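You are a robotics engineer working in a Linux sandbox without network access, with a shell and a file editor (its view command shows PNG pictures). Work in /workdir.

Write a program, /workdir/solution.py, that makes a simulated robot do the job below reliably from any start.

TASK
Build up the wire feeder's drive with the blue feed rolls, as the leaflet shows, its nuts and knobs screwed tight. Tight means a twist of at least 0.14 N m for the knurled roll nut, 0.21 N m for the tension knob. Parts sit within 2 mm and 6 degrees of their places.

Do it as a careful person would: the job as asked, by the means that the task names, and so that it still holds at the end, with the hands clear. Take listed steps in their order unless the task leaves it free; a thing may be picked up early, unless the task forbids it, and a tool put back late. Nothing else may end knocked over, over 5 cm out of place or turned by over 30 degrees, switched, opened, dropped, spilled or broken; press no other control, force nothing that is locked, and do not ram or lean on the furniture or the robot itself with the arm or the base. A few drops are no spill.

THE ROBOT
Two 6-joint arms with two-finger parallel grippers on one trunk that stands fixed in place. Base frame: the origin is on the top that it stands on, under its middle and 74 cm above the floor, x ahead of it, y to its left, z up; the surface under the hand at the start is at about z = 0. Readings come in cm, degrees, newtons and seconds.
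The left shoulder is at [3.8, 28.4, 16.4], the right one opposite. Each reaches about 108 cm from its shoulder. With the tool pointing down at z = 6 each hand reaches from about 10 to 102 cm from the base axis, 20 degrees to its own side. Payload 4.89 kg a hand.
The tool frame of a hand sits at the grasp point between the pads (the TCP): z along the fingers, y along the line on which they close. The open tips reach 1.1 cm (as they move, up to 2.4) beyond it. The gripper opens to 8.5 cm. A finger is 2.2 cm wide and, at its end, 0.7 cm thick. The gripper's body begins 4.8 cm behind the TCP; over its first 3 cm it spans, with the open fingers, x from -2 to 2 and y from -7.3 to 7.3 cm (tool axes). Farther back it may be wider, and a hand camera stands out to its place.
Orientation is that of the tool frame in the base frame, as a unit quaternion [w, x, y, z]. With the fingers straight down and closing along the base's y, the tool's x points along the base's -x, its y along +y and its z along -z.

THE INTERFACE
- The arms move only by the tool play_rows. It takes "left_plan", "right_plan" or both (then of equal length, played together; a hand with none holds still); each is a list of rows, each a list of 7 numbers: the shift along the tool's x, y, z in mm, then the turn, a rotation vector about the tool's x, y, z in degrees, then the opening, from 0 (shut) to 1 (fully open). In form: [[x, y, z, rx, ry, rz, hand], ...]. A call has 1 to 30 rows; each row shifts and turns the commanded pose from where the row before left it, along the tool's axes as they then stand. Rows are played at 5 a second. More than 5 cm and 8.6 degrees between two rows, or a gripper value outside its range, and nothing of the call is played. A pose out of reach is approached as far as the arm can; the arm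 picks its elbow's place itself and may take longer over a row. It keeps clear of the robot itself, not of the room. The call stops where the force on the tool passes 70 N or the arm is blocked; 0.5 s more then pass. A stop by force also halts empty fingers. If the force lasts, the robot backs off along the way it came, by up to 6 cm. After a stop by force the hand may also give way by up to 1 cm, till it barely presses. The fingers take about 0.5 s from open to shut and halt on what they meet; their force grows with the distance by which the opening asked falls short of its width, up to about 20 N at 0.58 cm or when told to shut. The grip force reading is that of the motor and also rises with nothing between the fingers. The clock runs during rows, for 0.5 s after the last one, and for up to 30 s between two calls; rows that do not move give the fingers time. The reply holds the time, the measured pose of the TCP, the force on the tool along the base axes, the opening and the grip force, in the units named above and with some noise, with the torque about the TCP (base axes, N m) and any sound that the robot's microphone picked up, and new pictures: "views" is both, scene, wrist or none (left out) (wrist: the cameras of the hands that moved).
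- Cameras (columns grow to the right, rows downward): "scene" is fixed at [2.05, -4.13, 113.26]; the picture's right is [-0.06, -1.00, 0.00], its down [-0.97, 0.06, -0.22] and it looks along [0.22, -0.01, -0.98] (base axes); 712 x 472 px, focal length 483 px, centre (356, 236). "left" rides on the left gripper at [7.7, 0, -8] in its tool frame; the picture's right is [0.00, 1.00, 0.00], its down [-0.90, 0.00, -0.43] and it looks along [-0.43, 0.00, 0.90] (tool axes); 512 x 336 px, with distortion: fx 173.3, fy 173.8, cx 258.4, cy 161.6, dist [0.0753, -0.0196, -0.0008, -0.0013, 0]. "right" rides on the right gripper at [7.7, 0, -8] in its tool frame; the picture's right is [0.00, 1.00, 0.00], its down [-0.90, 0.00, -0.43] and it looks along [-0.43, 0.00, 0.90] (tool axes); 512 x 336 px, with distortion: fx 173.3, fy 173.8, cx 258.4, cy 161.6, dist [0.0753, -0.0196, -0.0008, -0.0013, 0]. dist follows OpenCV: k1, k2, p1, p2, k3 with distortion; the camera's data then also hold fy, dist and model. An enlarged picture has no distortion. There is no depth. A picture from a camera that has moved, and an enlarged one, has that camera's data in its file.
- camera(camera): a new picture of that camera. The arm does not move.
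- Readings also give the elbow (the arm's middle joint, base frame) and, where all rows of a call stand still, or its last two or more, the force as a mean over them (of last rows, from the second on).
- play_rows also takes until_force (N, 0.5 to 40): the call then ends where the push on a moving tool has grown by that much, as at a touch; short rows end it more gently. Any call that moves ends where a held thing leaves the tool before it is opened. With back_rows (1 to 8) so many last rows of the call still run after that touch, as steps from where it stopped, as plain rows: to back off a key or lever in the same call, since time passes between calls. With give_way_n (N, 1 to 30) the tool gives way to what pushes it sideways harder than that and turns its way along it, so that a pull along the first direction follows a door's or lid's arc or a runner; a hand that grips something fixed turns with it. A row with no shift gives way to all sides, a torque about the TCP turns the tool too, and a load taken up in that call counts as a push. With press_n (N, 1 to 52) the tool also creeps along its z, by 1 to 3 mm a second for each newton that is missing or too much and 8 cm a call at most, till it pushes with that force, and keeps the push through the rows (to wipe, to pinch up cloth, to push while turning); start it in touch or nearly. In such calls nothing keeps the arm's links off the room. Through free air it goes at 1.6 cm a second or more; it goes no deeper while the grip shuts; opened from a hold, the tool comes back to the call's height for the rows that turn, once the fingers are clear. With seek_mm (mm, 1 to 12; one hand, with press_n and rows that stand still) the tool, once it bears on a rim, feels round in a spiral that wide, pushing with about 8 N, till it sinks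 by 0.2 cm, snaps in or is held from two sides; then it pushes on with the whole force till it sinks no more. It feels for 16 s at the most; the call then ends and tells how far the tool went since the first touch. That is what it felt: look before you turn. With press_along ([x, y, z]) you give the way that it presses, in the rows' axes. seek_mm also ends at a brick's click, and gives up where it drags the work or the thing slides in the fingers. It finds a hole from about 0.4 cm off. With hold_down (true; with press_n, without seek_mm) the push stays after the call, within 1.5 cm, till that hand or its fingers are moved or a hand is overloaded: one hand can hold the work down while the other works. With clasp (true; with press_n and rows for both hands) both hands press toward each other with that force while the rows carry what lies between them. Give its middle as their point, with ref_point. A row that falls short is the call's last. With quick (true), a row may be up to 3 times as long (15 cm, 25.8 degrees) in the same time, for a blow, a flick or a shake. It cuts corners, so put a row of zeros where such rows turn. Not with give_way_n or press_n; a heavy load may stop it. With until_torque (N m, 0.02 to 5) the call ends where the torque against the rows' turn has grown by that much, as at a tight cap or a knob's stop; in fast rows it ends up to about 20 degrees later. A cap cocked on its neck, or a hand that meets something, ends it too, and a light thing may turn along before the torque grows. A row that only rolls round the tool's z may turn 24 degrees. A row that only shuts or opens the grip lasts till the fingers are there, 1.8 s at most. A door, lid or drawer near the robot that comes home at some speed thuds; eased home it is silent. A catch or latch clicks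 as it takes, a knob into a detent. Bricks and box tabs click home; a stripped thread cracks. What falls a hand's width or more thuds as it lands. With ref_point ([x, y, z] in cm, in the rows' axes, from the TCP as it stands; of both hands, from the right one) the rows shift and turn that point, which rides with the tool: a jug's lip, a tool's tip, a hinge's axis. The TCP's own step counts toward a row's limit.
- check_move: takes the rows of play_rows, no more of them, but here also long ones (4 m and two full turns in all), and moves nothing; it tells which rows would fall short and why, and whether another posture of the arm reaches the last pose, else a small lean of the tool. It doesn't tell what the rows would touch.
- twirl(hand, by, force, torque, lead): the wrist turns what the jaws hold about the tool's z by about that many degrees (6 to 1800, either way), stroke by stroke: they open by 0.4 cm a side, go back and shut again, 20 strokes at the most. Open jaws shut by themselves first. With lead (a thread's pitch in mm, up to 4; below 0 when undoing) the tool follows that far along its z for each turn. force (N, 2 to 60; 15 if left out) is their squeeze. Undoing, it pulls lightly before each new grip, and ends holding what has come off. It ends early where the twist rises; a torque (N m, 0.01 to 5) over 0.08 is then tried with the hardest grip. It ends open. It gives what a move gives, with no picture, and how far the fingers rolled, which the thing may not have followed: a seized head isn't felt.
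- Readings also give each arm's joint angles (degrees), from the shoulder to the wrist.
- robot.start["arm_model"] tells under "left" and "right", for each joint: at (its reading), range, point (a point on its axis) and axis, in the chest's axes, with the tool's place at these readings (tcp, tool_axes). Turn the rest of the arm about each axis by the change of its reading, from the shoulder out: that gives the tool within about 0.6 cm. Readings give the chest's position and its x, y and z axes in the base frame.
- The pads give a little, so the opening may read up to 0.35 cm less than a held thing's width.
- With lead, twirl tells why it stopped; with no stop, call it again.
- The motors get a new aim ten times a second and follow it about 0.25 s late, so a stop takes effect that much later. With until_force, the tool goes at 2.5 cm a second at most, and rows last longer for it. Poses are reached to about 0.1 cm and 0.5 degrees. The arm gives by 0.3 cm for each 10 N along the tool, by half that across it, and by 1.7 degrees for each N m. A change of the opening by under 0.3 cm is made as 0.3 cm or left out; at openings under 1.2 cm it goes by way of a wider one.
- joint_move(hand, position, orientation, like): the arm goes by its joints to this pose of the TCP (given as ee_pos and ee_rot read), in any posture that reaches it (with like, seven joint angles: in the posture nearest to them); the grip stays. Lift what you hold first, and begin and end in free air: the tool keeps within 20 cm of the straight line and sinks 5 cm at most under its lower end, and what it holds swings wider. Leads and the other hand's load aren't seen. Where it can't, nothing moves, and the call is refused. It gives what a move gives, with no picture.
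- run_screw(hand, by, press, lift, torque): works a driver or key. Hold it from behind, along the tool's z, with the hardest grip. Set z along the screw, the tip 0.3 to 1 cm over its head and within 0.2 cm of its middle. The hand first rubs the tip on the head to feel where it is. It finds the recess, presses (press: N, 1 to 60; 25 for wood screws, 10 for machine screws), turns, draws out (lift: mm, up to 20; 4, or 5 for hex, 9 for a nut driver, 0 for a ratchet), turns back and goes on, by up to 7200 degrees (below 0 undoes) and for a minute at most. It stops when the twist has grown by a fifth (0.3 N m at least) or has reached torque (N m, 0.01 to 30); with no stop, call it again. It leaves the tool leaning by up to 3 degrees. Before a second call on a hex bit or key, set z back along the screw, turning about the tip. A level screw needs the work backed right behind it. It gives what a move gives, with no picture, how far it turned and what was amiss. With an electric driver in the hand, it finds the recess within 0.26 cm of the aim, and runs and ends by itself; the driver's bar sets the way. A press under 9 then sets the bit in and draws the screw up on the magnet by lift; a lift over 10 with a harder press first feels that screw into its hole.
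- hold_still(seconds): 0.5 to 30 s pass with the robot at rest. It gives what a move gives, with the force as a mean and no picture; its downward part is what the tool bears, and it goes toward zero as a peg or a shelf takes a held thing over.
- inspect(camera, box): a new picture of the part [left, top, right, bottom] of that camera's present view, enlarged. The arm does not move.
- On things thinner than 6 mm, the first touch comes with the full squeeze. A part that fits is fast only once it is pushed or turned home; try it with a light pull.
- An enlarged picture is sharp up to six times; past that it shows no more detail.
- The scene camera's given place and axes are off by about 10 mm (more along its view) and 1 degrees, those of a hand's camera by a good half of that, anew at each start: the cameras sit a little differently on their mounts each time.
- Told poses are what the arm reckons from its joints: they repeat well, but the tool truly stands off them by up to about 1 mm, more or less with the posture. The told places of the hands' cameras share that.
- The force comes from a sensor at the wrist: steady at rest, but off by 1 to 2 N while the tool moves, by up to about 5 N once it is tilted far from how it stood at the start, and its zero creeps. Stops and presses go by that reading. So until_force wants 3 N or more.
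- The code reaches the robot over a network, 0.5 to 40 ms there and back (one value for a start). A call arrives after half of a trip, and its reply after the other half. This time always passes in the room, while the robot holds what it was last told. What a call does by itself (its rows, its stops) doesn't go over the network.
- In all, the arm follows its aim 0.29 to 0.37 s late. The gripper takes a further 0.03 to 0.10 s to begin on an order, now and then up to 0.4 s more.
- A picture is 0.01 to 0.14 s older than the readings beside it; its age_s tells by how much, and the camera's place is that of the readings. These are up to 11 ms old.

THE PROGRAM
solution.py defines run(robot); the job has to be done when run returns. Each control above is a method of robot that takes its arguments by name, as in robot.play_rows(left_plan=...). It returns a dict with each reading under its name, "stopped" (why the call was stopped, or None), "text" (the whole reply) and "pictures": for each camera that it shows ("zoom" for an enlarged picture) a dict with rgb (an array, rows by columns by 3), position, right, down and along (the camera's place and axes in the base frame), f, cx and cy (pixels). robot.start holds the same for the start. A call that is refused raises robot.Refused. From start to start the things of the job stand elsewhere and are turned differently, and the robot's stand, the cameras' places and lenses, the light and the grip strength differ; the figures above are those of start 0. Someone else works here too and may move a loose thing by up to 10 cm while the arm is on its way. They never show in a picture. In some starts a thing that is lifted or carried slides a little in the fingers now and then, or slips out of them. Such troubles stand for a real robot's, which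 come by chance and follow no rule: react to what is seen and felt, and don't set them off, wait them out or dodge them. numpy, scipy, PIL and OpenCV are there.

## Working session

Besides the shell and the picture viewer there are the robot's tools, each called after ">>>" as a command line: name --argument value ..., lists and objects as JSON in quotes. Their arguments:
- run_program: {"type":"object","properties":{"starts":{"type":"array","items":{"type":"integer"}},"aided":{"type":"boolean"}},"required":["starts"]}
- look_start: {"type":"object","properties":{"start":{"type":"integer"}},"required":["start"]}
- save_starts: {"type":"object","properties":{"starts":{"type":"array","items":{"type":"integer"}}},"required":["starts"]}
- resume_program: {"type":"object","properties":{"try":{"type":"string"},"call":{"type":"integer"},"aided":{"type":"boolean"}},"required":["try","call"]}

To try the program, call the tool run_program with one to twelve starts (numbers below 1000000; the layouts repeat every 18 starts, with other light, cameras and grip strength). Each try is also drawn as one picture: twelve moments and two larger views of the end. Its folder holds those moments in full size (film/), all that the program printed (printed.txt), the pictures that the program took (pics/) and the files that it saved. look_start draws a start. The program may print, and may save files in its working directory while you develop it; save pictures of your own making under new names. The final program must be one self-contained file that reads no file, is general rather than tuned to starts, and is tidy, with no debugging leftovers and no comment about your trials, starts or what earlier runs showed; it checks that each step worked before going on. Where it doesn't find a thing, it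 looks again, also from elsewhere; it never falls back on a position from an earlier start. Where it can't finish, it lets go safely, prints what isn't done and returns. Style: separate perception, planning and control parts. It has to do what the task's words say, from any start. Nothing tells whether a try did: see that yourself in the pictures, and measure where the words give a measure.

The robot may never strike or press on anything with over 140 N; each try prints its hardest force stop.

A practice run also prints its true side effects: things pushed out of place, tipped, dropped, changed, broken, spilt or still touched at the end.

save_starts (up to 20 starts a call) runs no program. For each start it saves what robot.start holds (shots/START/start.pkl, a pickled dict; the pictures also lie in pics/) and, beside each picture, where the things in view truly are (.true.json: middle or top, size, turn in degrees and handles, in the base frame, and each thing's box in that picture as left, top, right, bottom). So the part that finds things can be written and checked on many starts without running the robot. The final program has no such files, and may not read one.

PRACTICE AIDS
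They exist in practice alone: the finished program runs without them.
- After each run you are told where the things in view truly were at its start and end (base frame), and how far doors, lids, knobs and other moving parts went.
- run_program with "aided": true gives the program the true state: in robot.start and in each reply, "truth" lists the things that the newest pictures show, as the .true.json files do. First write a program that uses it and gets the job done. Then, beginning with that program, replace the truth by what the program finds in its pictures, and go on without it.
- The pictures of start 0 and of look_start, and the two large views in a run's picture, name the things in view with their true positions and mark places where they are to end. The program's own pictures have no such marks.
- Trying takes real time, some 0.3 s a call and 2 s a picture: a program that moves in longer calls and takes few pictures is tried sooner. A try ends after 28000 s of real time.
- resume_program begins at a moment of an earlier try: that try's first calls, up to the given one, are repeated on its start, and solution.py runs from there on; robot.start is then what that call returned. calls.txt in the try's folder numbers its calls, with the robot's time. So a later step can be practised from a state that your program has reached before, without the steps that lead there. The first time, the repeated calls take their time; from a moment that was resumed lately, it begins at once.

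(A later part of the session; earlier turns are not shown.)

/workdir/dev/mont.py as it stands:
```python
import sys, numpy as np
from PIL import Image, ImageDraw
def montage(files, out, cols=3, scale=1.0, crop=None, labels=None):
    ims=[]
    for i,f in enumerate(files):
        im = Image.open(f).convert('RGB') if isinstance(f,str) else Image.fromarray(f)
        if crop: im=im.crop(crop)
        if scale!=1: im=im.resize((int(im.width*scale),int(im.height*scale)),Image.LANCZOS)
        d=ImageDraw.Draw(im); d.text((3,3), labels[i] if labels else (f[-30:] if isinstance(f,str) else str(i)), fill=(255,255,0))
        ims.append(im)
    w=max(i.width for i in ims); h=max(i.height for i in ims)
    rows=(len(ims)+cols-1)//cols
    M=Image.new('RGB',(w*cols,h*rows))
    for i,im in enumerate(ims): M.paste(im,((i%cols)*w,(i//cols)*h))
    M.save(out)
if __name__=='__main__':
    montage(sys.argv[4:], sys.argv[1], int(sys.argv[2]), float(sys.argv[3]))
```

```bash
cd /workdir; cat src/a_geometry.py; cat src/b_models.py
```

```text
"""Builds up the wire feeder's drive with the blue feed rolls, in the order of its leaflet.

Lengths are in cm, angles in degrees, forces in N, torques in N m. A pose is a 4 x 4 matrix.
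The sections are: geometry, models, perception, planning, control, and the job itself.
"""
import functools
import itertools
import math
from dataclasses import dataclass, field

import cv2
import numpy as np
from scipy.spatial.transform import Rotation

# ======================================================================================
# Geometry
# ======================================================================================

UP = np.array([0.0, 0.0, 1.0])


def unit(vector):
    return vector / np.linalg.norm(vector, axis=-1, keepdims=True)


def wrap(angle, period=360.0):
    return (angle + period / 2) % period - period / 2


def shift(x=0.0, y=0.0, z=0.0):
    pose = np.eye(4)
    pose[:3, 3] = x, y, z
    return pose


def turn(x=0.0, y=0.0, z=0.0):
    """The pose that turns by a rotation vector."""
    pose = np.eye(4)
    pose[:3, :3] = cv2.Rodrigues(np.radians([float(x), float(y), float(z)]))[0]
    return pose


def twist(steps):
    """The pose for three shifts and a rotation vector."""
    return shift(*steps[:3]) @ turn(*steps[3:])


def untwist(pose):
    return np.r_[pose[:3, 3], Rotation.from_matrix(pose[:3, :3]).as_rotvec(degrees=True)]


def inverse(pose):
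    back = np.eye(4)
    back[:3, :3] = pose[:3, :3].T
    back[:3, 3] = -pose[:3, 3] @ pose[:3, :3]
    return back


def apply(pose, points):
    return np.asarray(points) @ pose[:3, :3].T + pose[:3, 3]


def placed(pose, position):
    """The same orientation at another position."""
    return shift(*(position - pose[:3, 3])) @ pose


def raised(pose, height):
    return shift(z=height) @ pose


def yaw_of(pose):
    return math.degrees(math.atan2(-pose[0, 1], pose[1, 1]))


def tilt_of(pose):
    """The angle between a pose's z axis and straight up."""
    return math.degrees(math.acos(np.clip(pose[2, 2], -1, 1)))


def hanging(x, y, z, yaw=0.0):
    """The pose of a tool that points straight down."""
    return shift(x, y, z) @ turn(z=yaw) @ turn(y=180)


def span(a, b):
    """The distance between two points as seen from above."""
    return math.hypot(a[0] - b[0], a[1] - b[1])


def grid(*axes):
    return np.stack(np.meshgrid(*axes, indexing="ij"), -1).reshape(-1, len(axes))


def around(reach, step):
    count = round(reach / step)
    return np.arange(-count, count + 1) * step


def circle(radius, x=0.0, y=0.0, corners=32):
    angles = np.arange(corners) * 2 * np.pi / corners
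    return np.c_[x + radius * np.cos(angles), y + radius * np.sin(angles)]


def rectangle(x0, x1, y0, y1):
    return np.array([[x0, y0], [x1, y0], [x1, y1], [x0, y1]], float)


def level(outline, z):
    return np.c_[outline, np.full(len(outline), float(z))]


def loop(corners):
    """The segments of a closed line."""
    return np.stack([corners, np.roll(corners, -1, 0)], 1)


def sample(segments, pitch):
    """Points along segments, and the direction at each."""
    points, directions = [], []
    for start, end in segments:
        count = max(1, round(np.linalg.norm(end - start) / pitch))
        points.append(start + np.outer((np.arange(count) + 0.5) / count, end - start))
        directions.append(np.tile(unit(end - start), (count, 1)))
    return np.vstack(points), np.vstack(directions)


class Prism:
    """A convex outline, drawn counter-clockwise, raised from one height to another."""

    def __init__(self, outline, low, high, drawn=True):
        self.outline, self.low, self.high, self.drawn = np.array(outline, float), low, high, drawn
        self.corners = np.vstack([level(self.outline, low), level(self.outline, high)])
        self.middle = self.corners.mean(0)
        self.size = np.linalg.norm(self.corners - self.middle, axis=1).max()
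        self.round = len(self.outline) > 8
        sides = self.outline[:: max(1, len(self.outline) // 16)]
        outward = unit(np.roll(sides, -1, 0) - sides) @ [[0, -1], [1, 0]]
        self.normals = np.vstack([level(outward, 0), UP, -UP])
        self.offsets = np.r_[np.sum(outward * sides, 1), high, -low]

    def distance(self, points):
        """A lower bound for the distance from the surface; negative inside."""
        gaps = points @ self.normals.T - self.offsets
        side, end = gaps[:, :-2].max(1), gaps[:, -2:].max(1)
        return np.where((side > 0) & (end > 0), np.hypot(side, end), np.maximum(side, end))

    def hides(self, points, eye):
        """Whether the line from each point to the eye passes through the prism."""
        room = self.offsets - 0.025 - points @ self.normals.T
        rate = (eye - points) @ self.normals.T + 1e-9
        crossing = room / rate
        enters = np.where(rate < 0, crossing, 0).max(1)
        return enters < np.where(rate > 0, crossing, 1).min(1)

    def sides(self, eye):
        """The two lines along which a round prism turns away from the eye."""
        across = np.cross(UP, eye - self.middle)[:2] + 1e-9
        radius = np.linalg.norm(self.outline[0] - self.middle[:2])
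        feet = self.middle[:2] + np.outer([-radius, radius], unit(across))
        return np.stack([level(feet, self.low), level(feet, self.high)], 1)


def disc(radius, low, high, x=0.0, y=0.0, drawn=True):
    return Prism(circle(radius, x, y, 32 if radius > 0.6 else 16), low, high, drawn)


def box(x0, x1, y0, y1, low, high, drawn=True):
    return Prism(rectangle(x0, x1, y0, y1), low, high, drawn)


class Solid:
    """A body made of prisms. Marks are further lines that show on it; bulk is what it fills
    beyond its prisms, as between teeth."""

    def __init__(self, prisms, marks=(), bulk=(), pitch=0.2):
        self.prisms, self.body, self.pitch = prisms, prisms + list(bulk), pitch
        corners = np.vstack([prism.corners for prism in self.body])
        self.middle = (corners.min(0) + corners.max(0)) / 2
        self.size = np.linalg.norm(corners - self.middle, axis=1).max()
        self.corners = corners
        lines = [sample(mark, pitch) for mark in marks]
        lines += [line for prism in prisms if prism.drawn for line in self._creases(prism)]
        self.points = np.vstack([np.zeros((0, 3))] + [line[0] for line in lines])
        self.directions = np.vstack([np.zeros((0, 3))] + [line[1] for line in lines])

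    def _creases(self, prism):
        """The edges of a prism, without the stretches where it merges with another."""
        top, bottom = level(prism.outline, prism.high), level(prism.outline, prism.low)
        edges = [(loop(top), -0.05), (loop(bottom), 0.05)]
        if not prism.round:
            edges.append((np.stack([bottom, top], 1), 0.0))
        for segments, inward in edges:
            points, directions = sample(segments, self.pitch)
            free = np.ones(len(points), bool)
            for other in self.prisms:
                if other is not prism:
                    free &= other.distance(points + inward * UP) > -0.01
            yield points[free], directions[free]

    def edges(self, eye):
        """The edge points, with their directions, that show from an eye in the body's frame."""
        lines = [(self.points, self.directions)]
        lines += [sample(p.sides(eye), self.pitch) for p in self.prisms if p.round and p.drawn]
        points, directions = (np.vstack(half) for half in zip(*lines))
        shown = ~self.hides(points, eye)
        return points[shown], directions[shown]

    def hides(self, points, eye):
        hidden = np.zeros(len(points), bool)
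        for prism in self.prisms:
            hidden |= prism.hides(points, eye)
        return hidden

    def skin(self, pitch):
        """Points spread over the surface."""
        points = [self.corners]
        for prism in self.body:
            rim = np.vstack([prism.outline[:: 1 + prism.round],
                             sample(loop(prism.outline), pitch)[0][:: 1 + 99 * prism.round]])
            count = 2 + int((prism.high - prism.low) / pitch)
            points += [level(rim, z) for z in np.linspace(prism.low, prism.high, count)]
            for share in np.arange(0, 1, pitch / np.ptp(prism.outline, axis=0).min() * 2):
                inner = prism.middle[:2] + share * (rim - prism.middle[:2])
                points += [level(inner, prism.low), level(inner, prism.high)]
        points = np.vstack(points)
        return points[np.unique(np.round(points / pitch * 2), axis=0, return_index=True)[1]]


@dataclass(eq=False)
class Thing:
    """A solid at a pose in the base frame."""
    solid: Solid
    pose: np.ndarray
    kind: object = None

    @property
    def middle(self):
        return apply(self.pose, self.solid.middle)

    def hides(self, points, eye):
        back = inverse(self.pose)
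        return self.solid.hides(apply(back, points), apply(back, eye))

    def clearance(self, points, radii=0.0, most=2.0):
        """The least gap between this thing and balls at the points, told up to a limit."""
        points, radii = apply(inverse(self.pose), points), np.broadcast_to(radii, len(points))
        near = np.linalg.norm(points - self.solid.middle, axis=1) - radii < self.solid.size + most
        if near.any():
            points, radii = points[near], radii[near]
            for prism in self.solid.body:
                near = np.linalg.norm(points - prism.middle, axis=1) - radii < prism.size + most
                if near.any():
                    most = min(most, (prism.distance(points[near]) - radii[near]).min())
        return most


# ======================================================================================
# Models: the parts, the feeder's base, the leaflet and the gripper
# ======================================================================================

def ring(radius, z, x=0.0, y=0.0):
    return loop(level(circle(radius, x, y, 32 if radius > 0.6 else 16 if radius > 0.25 else 10), z))


def teeth(count, root, tip, low, high):
    flanks = np.array([[[root + 0.06, -0.11, low + 0.15], [tip, -0.02, low + 0.15]],
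                       [[root + 0.06, 0.11, low + 0.15], [tip, 0.02, low + 0.15]],
                       [[root + 0.06, -0.08, high - 0.08], [tip, -0.01, high - 0.08]],
                       [[root + 0.06, 0.08, high - 0.08], [tip, 0.01, high - 0.08]]])
    return np.vstack([apply(turn(z=360 / count * i), flanks) for i in range(count)])


def lobes(z):
    angles = np.radians(np.arange(0, 360, 7.5))
    radii = 1.435 + 0.165 * np.cos(6 * angles)
    return loop(level(np.c_[radii * np.cos(angles), radii * np.sin(angles)], z))


def hexagon(radius, z, x=0.0, yaw=0.0):
    return loop(apply(shift(x) @ turn(z=yaw), level(circle(radius, corners=6), z)))


@dataclass
class Site:
    """Where a part can be gripped: the point between the pads, the way they close (in the part's
    frame), the part's width there, and how far the fingertips reach past that point."""
    point: tuple
    closing: list
    width: float
    depth: float


def radial(step):
    return [turn(z=angle)[:3, 1] for angle in range(0, 360, step)]


def both_ways(*axis):
    return [np.array(axis, float), -np.array(axis, float)]


@dataclass
class Thread:
    """A part that is screwed on: its pitch, its way down, and the torques it needs and gets."""
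    pitch: float
    travel: float
    needed: float
    aimed: float


@dataclass(eq=False)
class Kind:
    """A sort of part. Its frame sits in the middle of its foot, z up as it is fitted."""
    name: str
    colour: str
    solid: Solid
    period: float                       # turn after which it looks the same; 0 if round
    sites: list = field(default_factory=list)        # the first `fitting` ones serve to fit it
    rests: list = field(default_factory=list)        # other ways to lie, nearest to upright first
    fitting: int = 1
    reversible: bool = False
    thread: Thread = None

    def __post_init__(self):
        self.skin = self.solid.skin(0.4)
        self.height = self.solid.corners[:, 2].max()

    def resting(self, orientation, x, y, floor=0.0):
        """The pose with the middle over (x, y) and the lowest point on a floor."""
        lowest = apply(orientation, self.solid.corners - self.solid.middle)[:, 2].min()
        return shift(x, y, floor - lowest) @ orientation @ shift(*-self.solid.middle)


ROLL = Solid([disc(1.95, 0.08, 1.32)],
             [ring(radius, z) for radius in (1.258, 1.846) for z in (0, 1.4)],
             [disc(1.85, 0, 1.4)])

PINION = Kind(
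    "drive pinion", "pale",
    Solid([disc(1.55, 0, 0.8), disc(1.0, 0.8, 2.37)],
          [hexagon(0.6, 2.4, yaw=30), hexagon(0.68, 0, yaw=30), teeth(18, 1.55, 2.0, 0, 0.8)],
          [disc(2.0, 0, 0.8)]),
    60, [Site((0, 0, 1.7), radial(15), 2.0, 0.7), Site((0, 0, 0.4), radial(20), 4.0, 0.6)],
    [turn(y=122), turn(y=180)])

GEAR = Kind(
    "carrier gear", "pale",
    Solid([disc(2.13, 0, 0.8), disc(1.48, 0.8, 1.2), disc(1.14, 1.2, 2.62)],
          [ring(0.52, 2.62), ring(0.6, 0), teeth(24, 2.13, 2.6, 0, 0.8)], [disc(2.6, 0, 0.8)]),
    15, [Site((0, 0, 2.0), radial(15), 2.28, 0.62), Site((0, 0, 0.4), radial(15), 5.2, 0.6)],
    [turn(y=129), turn(y=180)])

GUIDE = Kind(
    "brass wire guide", "yellow",
    Solid([box(-1, 1, -0.6, 0.6, 0, 4)],
          [ring(0.26, z, x) for x in (-0.5, 0.5) for z in (0, 4)]
          + [apply(shift(x, 0, 1.9) @ turn(y=90), ring(0.12, 0)) for x in (-1, 1)], pitch=0.12),
    180, [Site((0, 0, 2.9), both_ways(0, 1, 0), 1.2, 1.1), Site((0, 0, 2), both_ways(0, 1, 0), 1.2, 0.7),
          Site((0, 0, 2), both_ways(1, 0, 0), 2.0, 0.5)],
    [turn(x=90), turn(y=90), turn(x=180)])

BLUE_ROLL = Kind("blue feed roll", "blue", ROLL, 0, [Site((0, 0, 0.7), radial(15), 3.9, 0.48)],
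                 [turn(y=90)], reversible=True)

RED_ROLL = Kind("red feed roll", "red", ROLL, 0, reversible=True)

NUT = Kind(
    "knurled roll nut", "dark",
    Solid([disc(1.29, 0.03, 1.55), disc(1.09, 1.55, 1.7)], [ring(0.37, 0)], pitch=0.15),
    0, [Site((0, 0, 0.85), radial(15), 2.6, 0.58)], [turn(y=90), turn(y=180)],
    thread=Thread(0.11, 0.66, 0.14, 0.2))

ARM = Kind(
    "pressure arm", "yellow",
    Solid([box(-3.1, 3.1, -1, 1, 0, 3), box(-0.68, 0.68, -3.45, -0.9, 0, 1.15),
           Prism([[-0.8, -3.45], [0.8, -3.45], [1.216, -0.9], [-1.216, -0.9]], 2.68, 3),
           disc(1.57, 1.25, 2.6, 0, -2.85)],
          [ring(0.45, z, x) for x in (-2.2, 2.2) for z in (0, 3)] + [ring(0.4, 3.02, 0, -2.85)],
          pitch=0.25),
    360, [Site((x, 0, 1.8), both_ways(0, 1, 0), 2.0, 1.0) for x in (-2.65, 2.65)]
    + [Site((0, 0, 1.5), both_ways(1, 0, 0), 6.2, 0.8), Site((0, 0, 1.5), both_ways(0, 0, 1), 3.0, 0.8)],
    [turn(x=-90), turn(y=90), turn(y=-90), turn(x=180)], fitting=2)

KNOB = Kind(
    "tension knob", "red",
    Solid([disc(0.88, 0, 1.22), disc(1.27, 1.22, 2.45, drawn=False)],
          [lobes(1.26), lobes(2.41), ring(0.4, 2.47), ring(0.42, 0)], [disc(1.43, 1.22, 2.47)]),
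    60, [Site((0, 0, 1.85), radial(60), 2.87, 0.95), Site((0, 0, 1.85), radial(30), 3.2, 0.6),
         Site((0, 0, 0.6), radial(30), 1.76, 0.4)],
    [turn(y=110), turn(y=180)], thread=Thread(0.125, 0.74, 0.21, 0.29))

KINDS = [PINION, GEAR, GUIDE, BLUE_ROLL, RED_ROLL, NUT, ARM, KNOB]

# The base's frame lies on the bench, midway between the gear posts; the arms' pins are towards +x.
DECK = 5.0
DECK_OUTLINE = rectangle(-5.35, 8.3, -9.5, 9.5)
SHAFT, POSTS, DOWELS = (-2.466, 0.0), [(0.0, 3.4), (0.0, -3.4)], [(2.0, 0.5), (2.0, -0.5)]
PIVOTS, STUDS = [(6.5, 1.2), (6.5, -1.2)], [(6.5, 5.6), (6.5, -5.6)]
PIN_TIPS = np.array([(*SHAFT, 7.6, 0.28)] + [(*at, 8.45, 0.2) for at in POSTS]
                    + [(*at, 6.11, 0.1) for at in DOWELS] + [(*at, 8.52, 0.2) for at in PIVOTS]
                    + [(*at, 8.82, 0.25) for at in STUDS])
BASE = Solid([box(-6.2, 9.2, -11.7, 11.7, 0, 0.8), box(-4.6, 7.6, -8.6, 8.6, 0, 4.5),
              Prism(DECK_OUTLINE, 4.4, DECK), disc(0.55, DECK, 7.6, *SHAFT)]
             + [disc(0.5, DECK, 7.7, *at) for at in POSTS] + [disc(0.3, 7.7, 8.45, *at) for at in POSTS]
             + [disc(0.24, DECK, 6.11, *at) for at in DOWELS]
             + [disc(0.4, DECK, 8.52, *at) for at in PIVOTS]
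             + [disc(0.4, DECK, 8.82, *at) for at in STUDS]
             + [box(1.2, 2.8, y - 0.8, y + 0.8, DECK, 7.7) for y in (-8.5, 8.5)]
             + [box(1.6, 2.4, y - 1.8, y + 1.8, 6.5, 7.3) for y in (-8, 8)])
SHAFT_END = Solid([], [hexagon(0.3, 7.6), hexagon(0.55, 7.15), hexagon(0.55, DECK)],
                  [disc(0.55, DECK, 7.6)], pitch=0.06)

# The leaflet is a tent; its frame lies under the ridge, which runs along y.
TENT_DEPTH, TENT_WIDTH, TENT_HEIGHT = 9.65, 21.0, 26.5
TENT = Solid([Prism([[-TENT_DEPTH, 0], [TENT_DEPTH, 0], [0, TENT_HEIGHT]], -TENT_WIDTH, TENT_WIDTH)],
             pitch=5)
TENT_UPRIGHT = turn(x=90)

FULL_GAP = 8.52


def fingertip(gap):
    """How far the fingertips reach past the TCP at an opening."""
    return 1.1 + 5.715 * (math.sqrt(1 - (gap / 11.43 - 0.0854) ** 2) - 0.7536)


@functools.lru_cache(maxsize=None)
def fingers(gap):
    """Pads, links and knuckles in the tool's frame."""
    tip, half = fingertip(gap), gap / 2
    layers = [(1.1, 0.0, 0.7, 3.75, 0.0), (0.7, 0.6, 1.3, 4.0, 0.65), (1.4, 0.1, 2.0, 5.0, 3.75),
              (1.9, 0.1, 3.1, 9.0, 5.0)]
    return Solid([box(-x, x, *sorted((side * (half + inner), side * (half + outer))),
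                      tip - far, tip - near, drawn=False)
                  for x, inner, outer, far, near in layers for side in (-1, 1)])


@functools.lru_cache(maxsize=None)
def gripper_balls(gap):
    """Points and radii that cover the gripper and its camera, in the tool's frame."""
    prisms = fingers(gap).prisms
    skin = np.vstack([Solid(prisms[:4]).skin(0.5), Solid(prisms[4:]).skin(1.5)])
    balls = [(0, y, -7, 2.3) for y in (-2.5, 0, 2.5)] + [(0, 0, z, 4.2) for z in (-11, -14, -17, -20)]
    balls += [(7.9, 0, -8.8, 2.5), (5.2, 0, -10.5, 1.8), (-4.8, 0, -10.5, 2.3)]
    balls = np.vstack([level(skin, 0), balls])
    return balls[:, :3], balls[:, 3]
```

```bash
cd /workdir; cat src/c_perception.py; cat dev/cat.py; cat dev/t1.py; cat dev/truth.py
```

```text
# ======================================================================================
# Perception
# ======================================================================================

CAMERA_PLACE = np.array([7.7, 0.0, -8.0])
CAMERA_AXES = np.array([[0, 1, 0], [-0.9025, 0, -0.4305], [-0.4305, 0, 0.9025]])
FRAME, FOCAL, CENTRE = np.array([512, 336]), 173.5, np.array([258.4, 161.6])


class Camera:
    """What is learnt about a hand camera: how it sits on its mount, and the bench's tint in it."""

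    def __init__(self):
        self.mount = np.eye(4)
        self.tint = None


class View:
    """An enlarged, hence undistorted, picture of a hand camera."""

    def __init__(self, picture, camera, blockers=()):
        self.rgb, self.camera, self.blockers = picture["rgb"], camera, list(blockers)
        self.focal, self.centre = picture["f"], np.array([picture["cx"], picture["cy"]]) - 0.5
        left, _, right = np.linalg.svd(np.c_[picture["right"], picture["down"], picture["along"]])
        self.told = shift(*picture["position"])
        self.told[:3, :3] = left @ right
        self.size = np.array(self.rgb.shape[1::-1])

    @property
    def pose(self):
        return self.told @ self.camera.mount

    @property
    def eye(self):
        return self.pose[:3, 3]

    def project(self, points):
        local = apply(inverse(self.pose), points)
        return self.centre + self.focal * local[..., :2] / np.maximum(local[..., 2:], 0.1)

    def on_level(self, pixels, z):
        """Where the rays through pixels meet a height."""
        rays = level((np.reshape(pixels, (-1, 2)) - self.centre) / self.focal, 1) @ self.pose[:3, :3].T
        return self.eye + rays * (z - self.eye[2]) / np.minimum(rays[:, 2:], -1e-3)

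    def scale(self, point):
        """Pixels per cm at a point."""
        return self.focal / max(apply(inverse(self.pose), point)[2], 0.1)

    def shows(self, pixels, margin=2):
        return np.all((pixels >= margin) & (pixels < self.size - margin), -1)

    def read(self, image, pixels):
        """An image's values between its pixels; zero outside it."""
        flat = np.float32(pixels).reshape(-1, pixels.shape[-2], 2)
        values = [cv2.remap(image, flat[i:i + 30000], None, cv2.INTER_LINEAR)
                  for i in range(0, len(flat), 30000)]
        return np.concatenate(values).reshape(pixels.shape[:-1] + image.shape[2:])

    def smooth(self):
        return cv2.GaussianBlur(np.float32(self.rgb), (0, 0), 1.0) + 1

    def light(self):
        return self.smooth.mean(2)

    def chroma(self):
        return np.log(self.smooth[..., [0, 2]] / self.smooth[..., [1]])

    def slopes(self):
        """The edges' energy, and their direction as a vector of twice the angle."""
        image = np.sqrt(self.smooth + 8)
        dx, dy = (cv2.Sobel(image, cv2.CV_32F, *order) for order in ((1, 0), (0, 1)))
        energy = np.sum(dx * dx + dy * dy, 2)
        doubled = np.dstack([np.sum(dx * dx - dy * dy, 2), np.sum(2 * dx * dy, 2)])
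        return energy, doubled

    def ridges(self):
        """Edge directions at a strength that peaks on an edge and hardly depends on its contrast."""
        energy, doubled = self.slopes
        floor = 5 * np.percentile(energy, 35) + 0.5
        return doubled / (0.6 * cv2.GaussianBlur(energy, (0, 0), 2.5) + 0.6 * energy + floor)[..., None]

    def wide_ridges(self, blur):
        cache = self.__dict__.setdefault("blurred", {})
        blur = round(blur * 2) / 2
        if blur not in cache:
            gain = math.sqrt(1 + (blur / 1.5) ** 2)
            cache[blur] = cv2.GaussianBlur(self.ridges, (0, 0), blur) * gain if blur else self.ridges
        return cache[blur]

    def colours(self):
        """Masks of the colours that tell things apart, judged against the bench."""
        red, blue = np.moveaxis(self.chroma - self.camera.tint, 2, 0)
        bench = (np.hypot(red, blue) < 0.055) & (self.light > 35)
        weight = np.float32(bench[::4, ::4])
        total = cv2.GaussianBlur(weight * self.light[::4, ::4], (0, 0), 8) + 1e-3 * np.median(self.light)
        usual = total / (cv2.GaussianBlur(weight, (0, 0), 8) + 1e-3)
        ratio = self.light / cv2.resize(usual, tuple(map(int, self.size)))
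        masks = {"blue": (blue > 0.25) & (blue - red > 0.3), "red": (red > 0.5) & (blue > -0.3),
                 "yellow": (blue < -0.4) & (red > 0.1)}
        plain = ~(masks["blue"] | masks["red"] | masks["yellow"])
        masks["dark"] = plain & (ratio < 0.56)
        masks["pale"] = plain & (ratio > 0.8) & ((np.hypot(red, blue) > 0.075) | (ratio > 1.25))
        masks["bench"] = bench & (ratio > 0.56)
        return masks

    def cover(self, things, grow=0):
        """The mask of what things hide."""
        mask = np.zeros(self.rgb.shape[:2], np.uint8)
        for thing in things:
            for prism in thing.solid.body:
                pixels = np.clip(self.project(apply(thing.pose, prism.corners)), -2e4, 2e4)
                cv2.fillConvexPoly(mask, cv2.convexHull(np.int32(np.round(pixels))), 1)
        return cv2.dilate(mask, np.ones((2 * grow + 1,) * 2, np.uint8)) > 0

    def edges(self, solid, pose, blockers=()):
        """A solid's visible edge points in its own frame, and their normals in the picture."""
        points, directions = solid.edges(apply(inverse(pose), self.eye))
        world = apply(pose, points)
        pixels = self.project(world)
        along = self.project(apply(pose, points + 0.01 * directions)) - pixels
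        length = np.linalg.norm(along, axis=1) / (0.01 * self.scale(pose[:3, 3]))
        shown = self.shows(pixels) & (length > 0.3)
        for thing in (*self.blockers, *blockers):
            shown &= ~thing.hides(world, self.eye)
        return points[shown], unit(along[shown]) @ [[0, 1], [-1, 0]]


def bench_tint(views):
    """The commonest colour, which is the bench's."""
    chroma = np.vstack([v.chroma[::4, ::4][(v.light[::4, ::4] > 50) & (v.rgb[::4, ::4].max(2) < 245)]
                        for v in views])
    tint = np.median(chroma, 0)
    for reach in (0.1, 0.06, 0.04, 0.04):
        tint = np.median(chroma[np.linalg.norm(chroma - tint, axis=1) < reach], 0)
    return tint


def doubled(normals):
    return np.c_[normals[:, 0] ** 2 - normals[:, 1] ** 2, 2 * normals[:, 0] * normals[:, 1]]


def agreement(views, solid, pose, shifts=np.zeros((1, 3)), slack=0.0, blockers=(), most=10000):
    """How well a solid's edges match the pictures, for a pose moved by each of the shifts."""
    total, count = np.zeros(len(shifts)), 0
    for view in views:
        points, normals = view.edges(solid, pose, blockers)
        if len(points):
            keep = np.unique(np.linspace(0, len(points) - 1, min(most, len(points))).astype(int))
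            pixels = view.project(apply(pose, points[keep]) + shifts[:, None])
            found = view.read(view.wide_ridges(slack * view.scale(pose[:3, 3])), pixels)
            total += np.einsum("spk,pk->s", found, doubled(normals[keep])) * len(points) / len(keep)
            count += len(points)
    return total / (count + 10)


def nearest_edges(view, pixels, normals, reach):
    """How far along each normal the best edge lies, and how good it is."""
    steps = around(reach + 1, 0.5)
    line = pixels[:, None] + steps[:, None] * normals[:, None]
    strength = np.einsum("psk,pk->ps", view.read(view.slopes[1], line), doubled(normals))
    strength = np.sqrt(np.maximum(strength, 0))
    peaks = (strength[:, 1:-1] >= strength[:, :-2]) & (strength[:, 1:-1] > strength[:, 2:])
    merit = peaks * np.sqrt(strength[:, 1:-1]) * np.exp(-0.5 * (steps[1:-1] / reach) ** 2)
    best, rows = merit.argmax(1) + 1, np.arange(len(pixels))
    before, peak, after = (strength[rows, best + k] for k in (-1, 0, 1))
    offset = steps[best] + 0.25 * (after - before) / (2 * peak - before - after + 1e-6)
    quality = np.sum(view.read(view.ridges, line[rows, best][None])[0] * doubled(normals), 1)
    return np.clip(offset, -reach, reach), np.clip(quality, 0, 1) * (merit.max(1) > 0)


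def refine(views, solid, pose, moves, reach=0.15, blockers=()):
    """Moves a solid's edges onto those in the pictures. Each row of `moves` is a way in which it
    may move: a shift and a turn about its middle, in base axes, of about the size expected."""
    moves = np.array(moves, float)

    def moved(start, amounts):
        middle = apply(start, solid.middle)
        return shift(*middle) @ twist(amounts @ moves) @ shift(*-middle) @ start

    for share in (1.0, 0.7, 0.45, 0.3, 0.3):
        slopes, offsets, weights = [], [], []
        nudged = [moved(pose, 0.01 * step) for step in np.eye(len(moves))]
        for view in views:
            points, normals = view.edges(solid, pose, blockers)
            if len(points) > 5:
                pixels = view.project(apply(pose, points))
                pixel_reach = max(2.0, share * reach * view.scale(pose[:3, 3]))
                offset, quality = nearest_edges(view, pixels, normals, pixel_reach)
                slopes.append(np.stack([np.sum((view.project(apply(other, points)) - pixels) * normals, 1)
                                        for other in nudged], 1) / 0.01 / pixel_reach)
                offsets.append(offset / pixel_reach)
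                weights.append(quality)
        if not slopes:
            break
        slope, offset, weight = np.vstack(slopes), np.concatenate(offsets), np.concatenate(weights)
        amounts = np.zeros(len(moves))
        for _ in range(4):
            robust = slope.T * weight / (1 + ((offset - slope @ amounts) / 0.35) ** 2)
            amounts = np.linalg.solve(robust @ slope + 0.3 * np.eye(len(moves)), robust @ offset)
        pose = moved(pose, amounts)
    return pose


FREE = np.diag([0.3, 0.3, 0.3, 8, 8, 8])
FLAT = FREE[[0, 1, 5]]
UPRIGHT = FREE[[0, 1, 2, 5]]
import glob,json,pickle,time,sys
sys.path.insert(0,'/workdir/dev')
exec('\n'.join(open(f).read() for f in sorted(glob.glob('/workdir/src/[a-z]_*.py'))))
from mont import montage
from PIL import Image
np.set_printoptions(precision=2, suppress=True, linewidth=200)
def load(f):
    d=json.load(open(f[:-4]+'.json')); d['rgb']=np.array(Image.open(f).convert('RGB')); return d
def overlay(v,items,k=1,blockers=()):
    im=cv2.resize(v.rgb,None,fx=k,fy=k,interpolation=cv2.INTER_CUBIC)
    for s,T in items:
        P,N=v.edges(s,T,blockers)
        for u in v.project(apply(T,P)): 
            x,y=np.round((u+.5)*k-.5).astype(int); im[y:y+1+(k>1),x:x+1+(k>1)]=(255,0,255)
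    return im
from cat import *
cal,X=pickle.load(open('out/cal_left0.pkl','rb'))
LOG=pickle.load(open('runs/005_start0/log.pkl','rb')); L4=pickle.load(open('runs/004_start0/log.pkl','rb'))
print({x['tag'] for x in LOG},{x['tag'] for x in L4})
cam=Camera(); cam.mount=shift(*(CAMERA_AXES@cal[:3]))@turn(*-np.degrees(cal[3:]))
ims=[]
for K,c,yaw in((PINION,(44.5,15.1),15),(GEAR,(20.3,5.6),46),(BLUE_ROLL,(52,28.6),0),(NUT,(25.3,19.9),0),(ARM,(33.78,31.47),11),(KNOB,(16.1,23.3),2),(GUIDE,(30.9,-32.5),-113)):
    V=[View(x['pic'],cam) for x in LOG if x['tag']==K.name] or [View(x['pic'],cam) for x in L4 if x['tag']==K.name]
    if not V: continue
    T=shift(*c,0)@turn(z=yaw); t=time.time()
    S=grid(around(.8,.1),around(.8,.1),around(.2,.1)); a=agreement(V,K.solid,T,S,.04,most=150); T=shift(*S[a.argmax()])@T; t1=time.time()
    T=refine(V,K.solid,T,UPRIGHT); print(K.name,len(V),T[:3,3],'%.1f'%yaw_of(T),a.max().round(2),[agreement([v],K.solid,T).round(2)[0] for v in V],'%.2f %.2f'%(t1-t,time.time()-t1),untwist(refine(V,K.solid,T,FREE))[3:5])
    ims+=[overlay(v,[(K.solid,T)])[:,70:440] for v in V[:3]]
V=[View(x['pic'],cam) for x in LOG if x['tag']=='plate']
T=shift(28.997,-10.066,-.12)@turn(z=.17)
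montage(ims,'out/a.png',6,.9); montage([overlay(V[i],[(BASE,T)],2) for i in(1,5,6,8)],'out/b.png',2,.9)
import json, numpy as np, pickle
EXTRA={0:[('red feed roll',33.5,-37.5)],1:[('carrier gear',19.4,33.9),('carrier gear',12.2,13.4)],13:[('tension knob',16.3,-49.5),('red feed roll',33.5,12.5)],17:[('carrier gear',6.0,-28.1),('knurled roll nut',13.3,-30.9)]}
def truth(i):
    out=[]; i%=18
    for c in('scene','left','right'):
        for t in json.load(open(f'/workdir/shots/{i}/pics/000_{c}.true.json'))['things']:
            if not any(t['name']==o['name'] and t['centre']==o['centre'] for o in out): out.append(t)
    for n,x,y in EXTRA.get(i,[]): out.append(dict(name=n,centre=[x,y,1.]))
    return out
```

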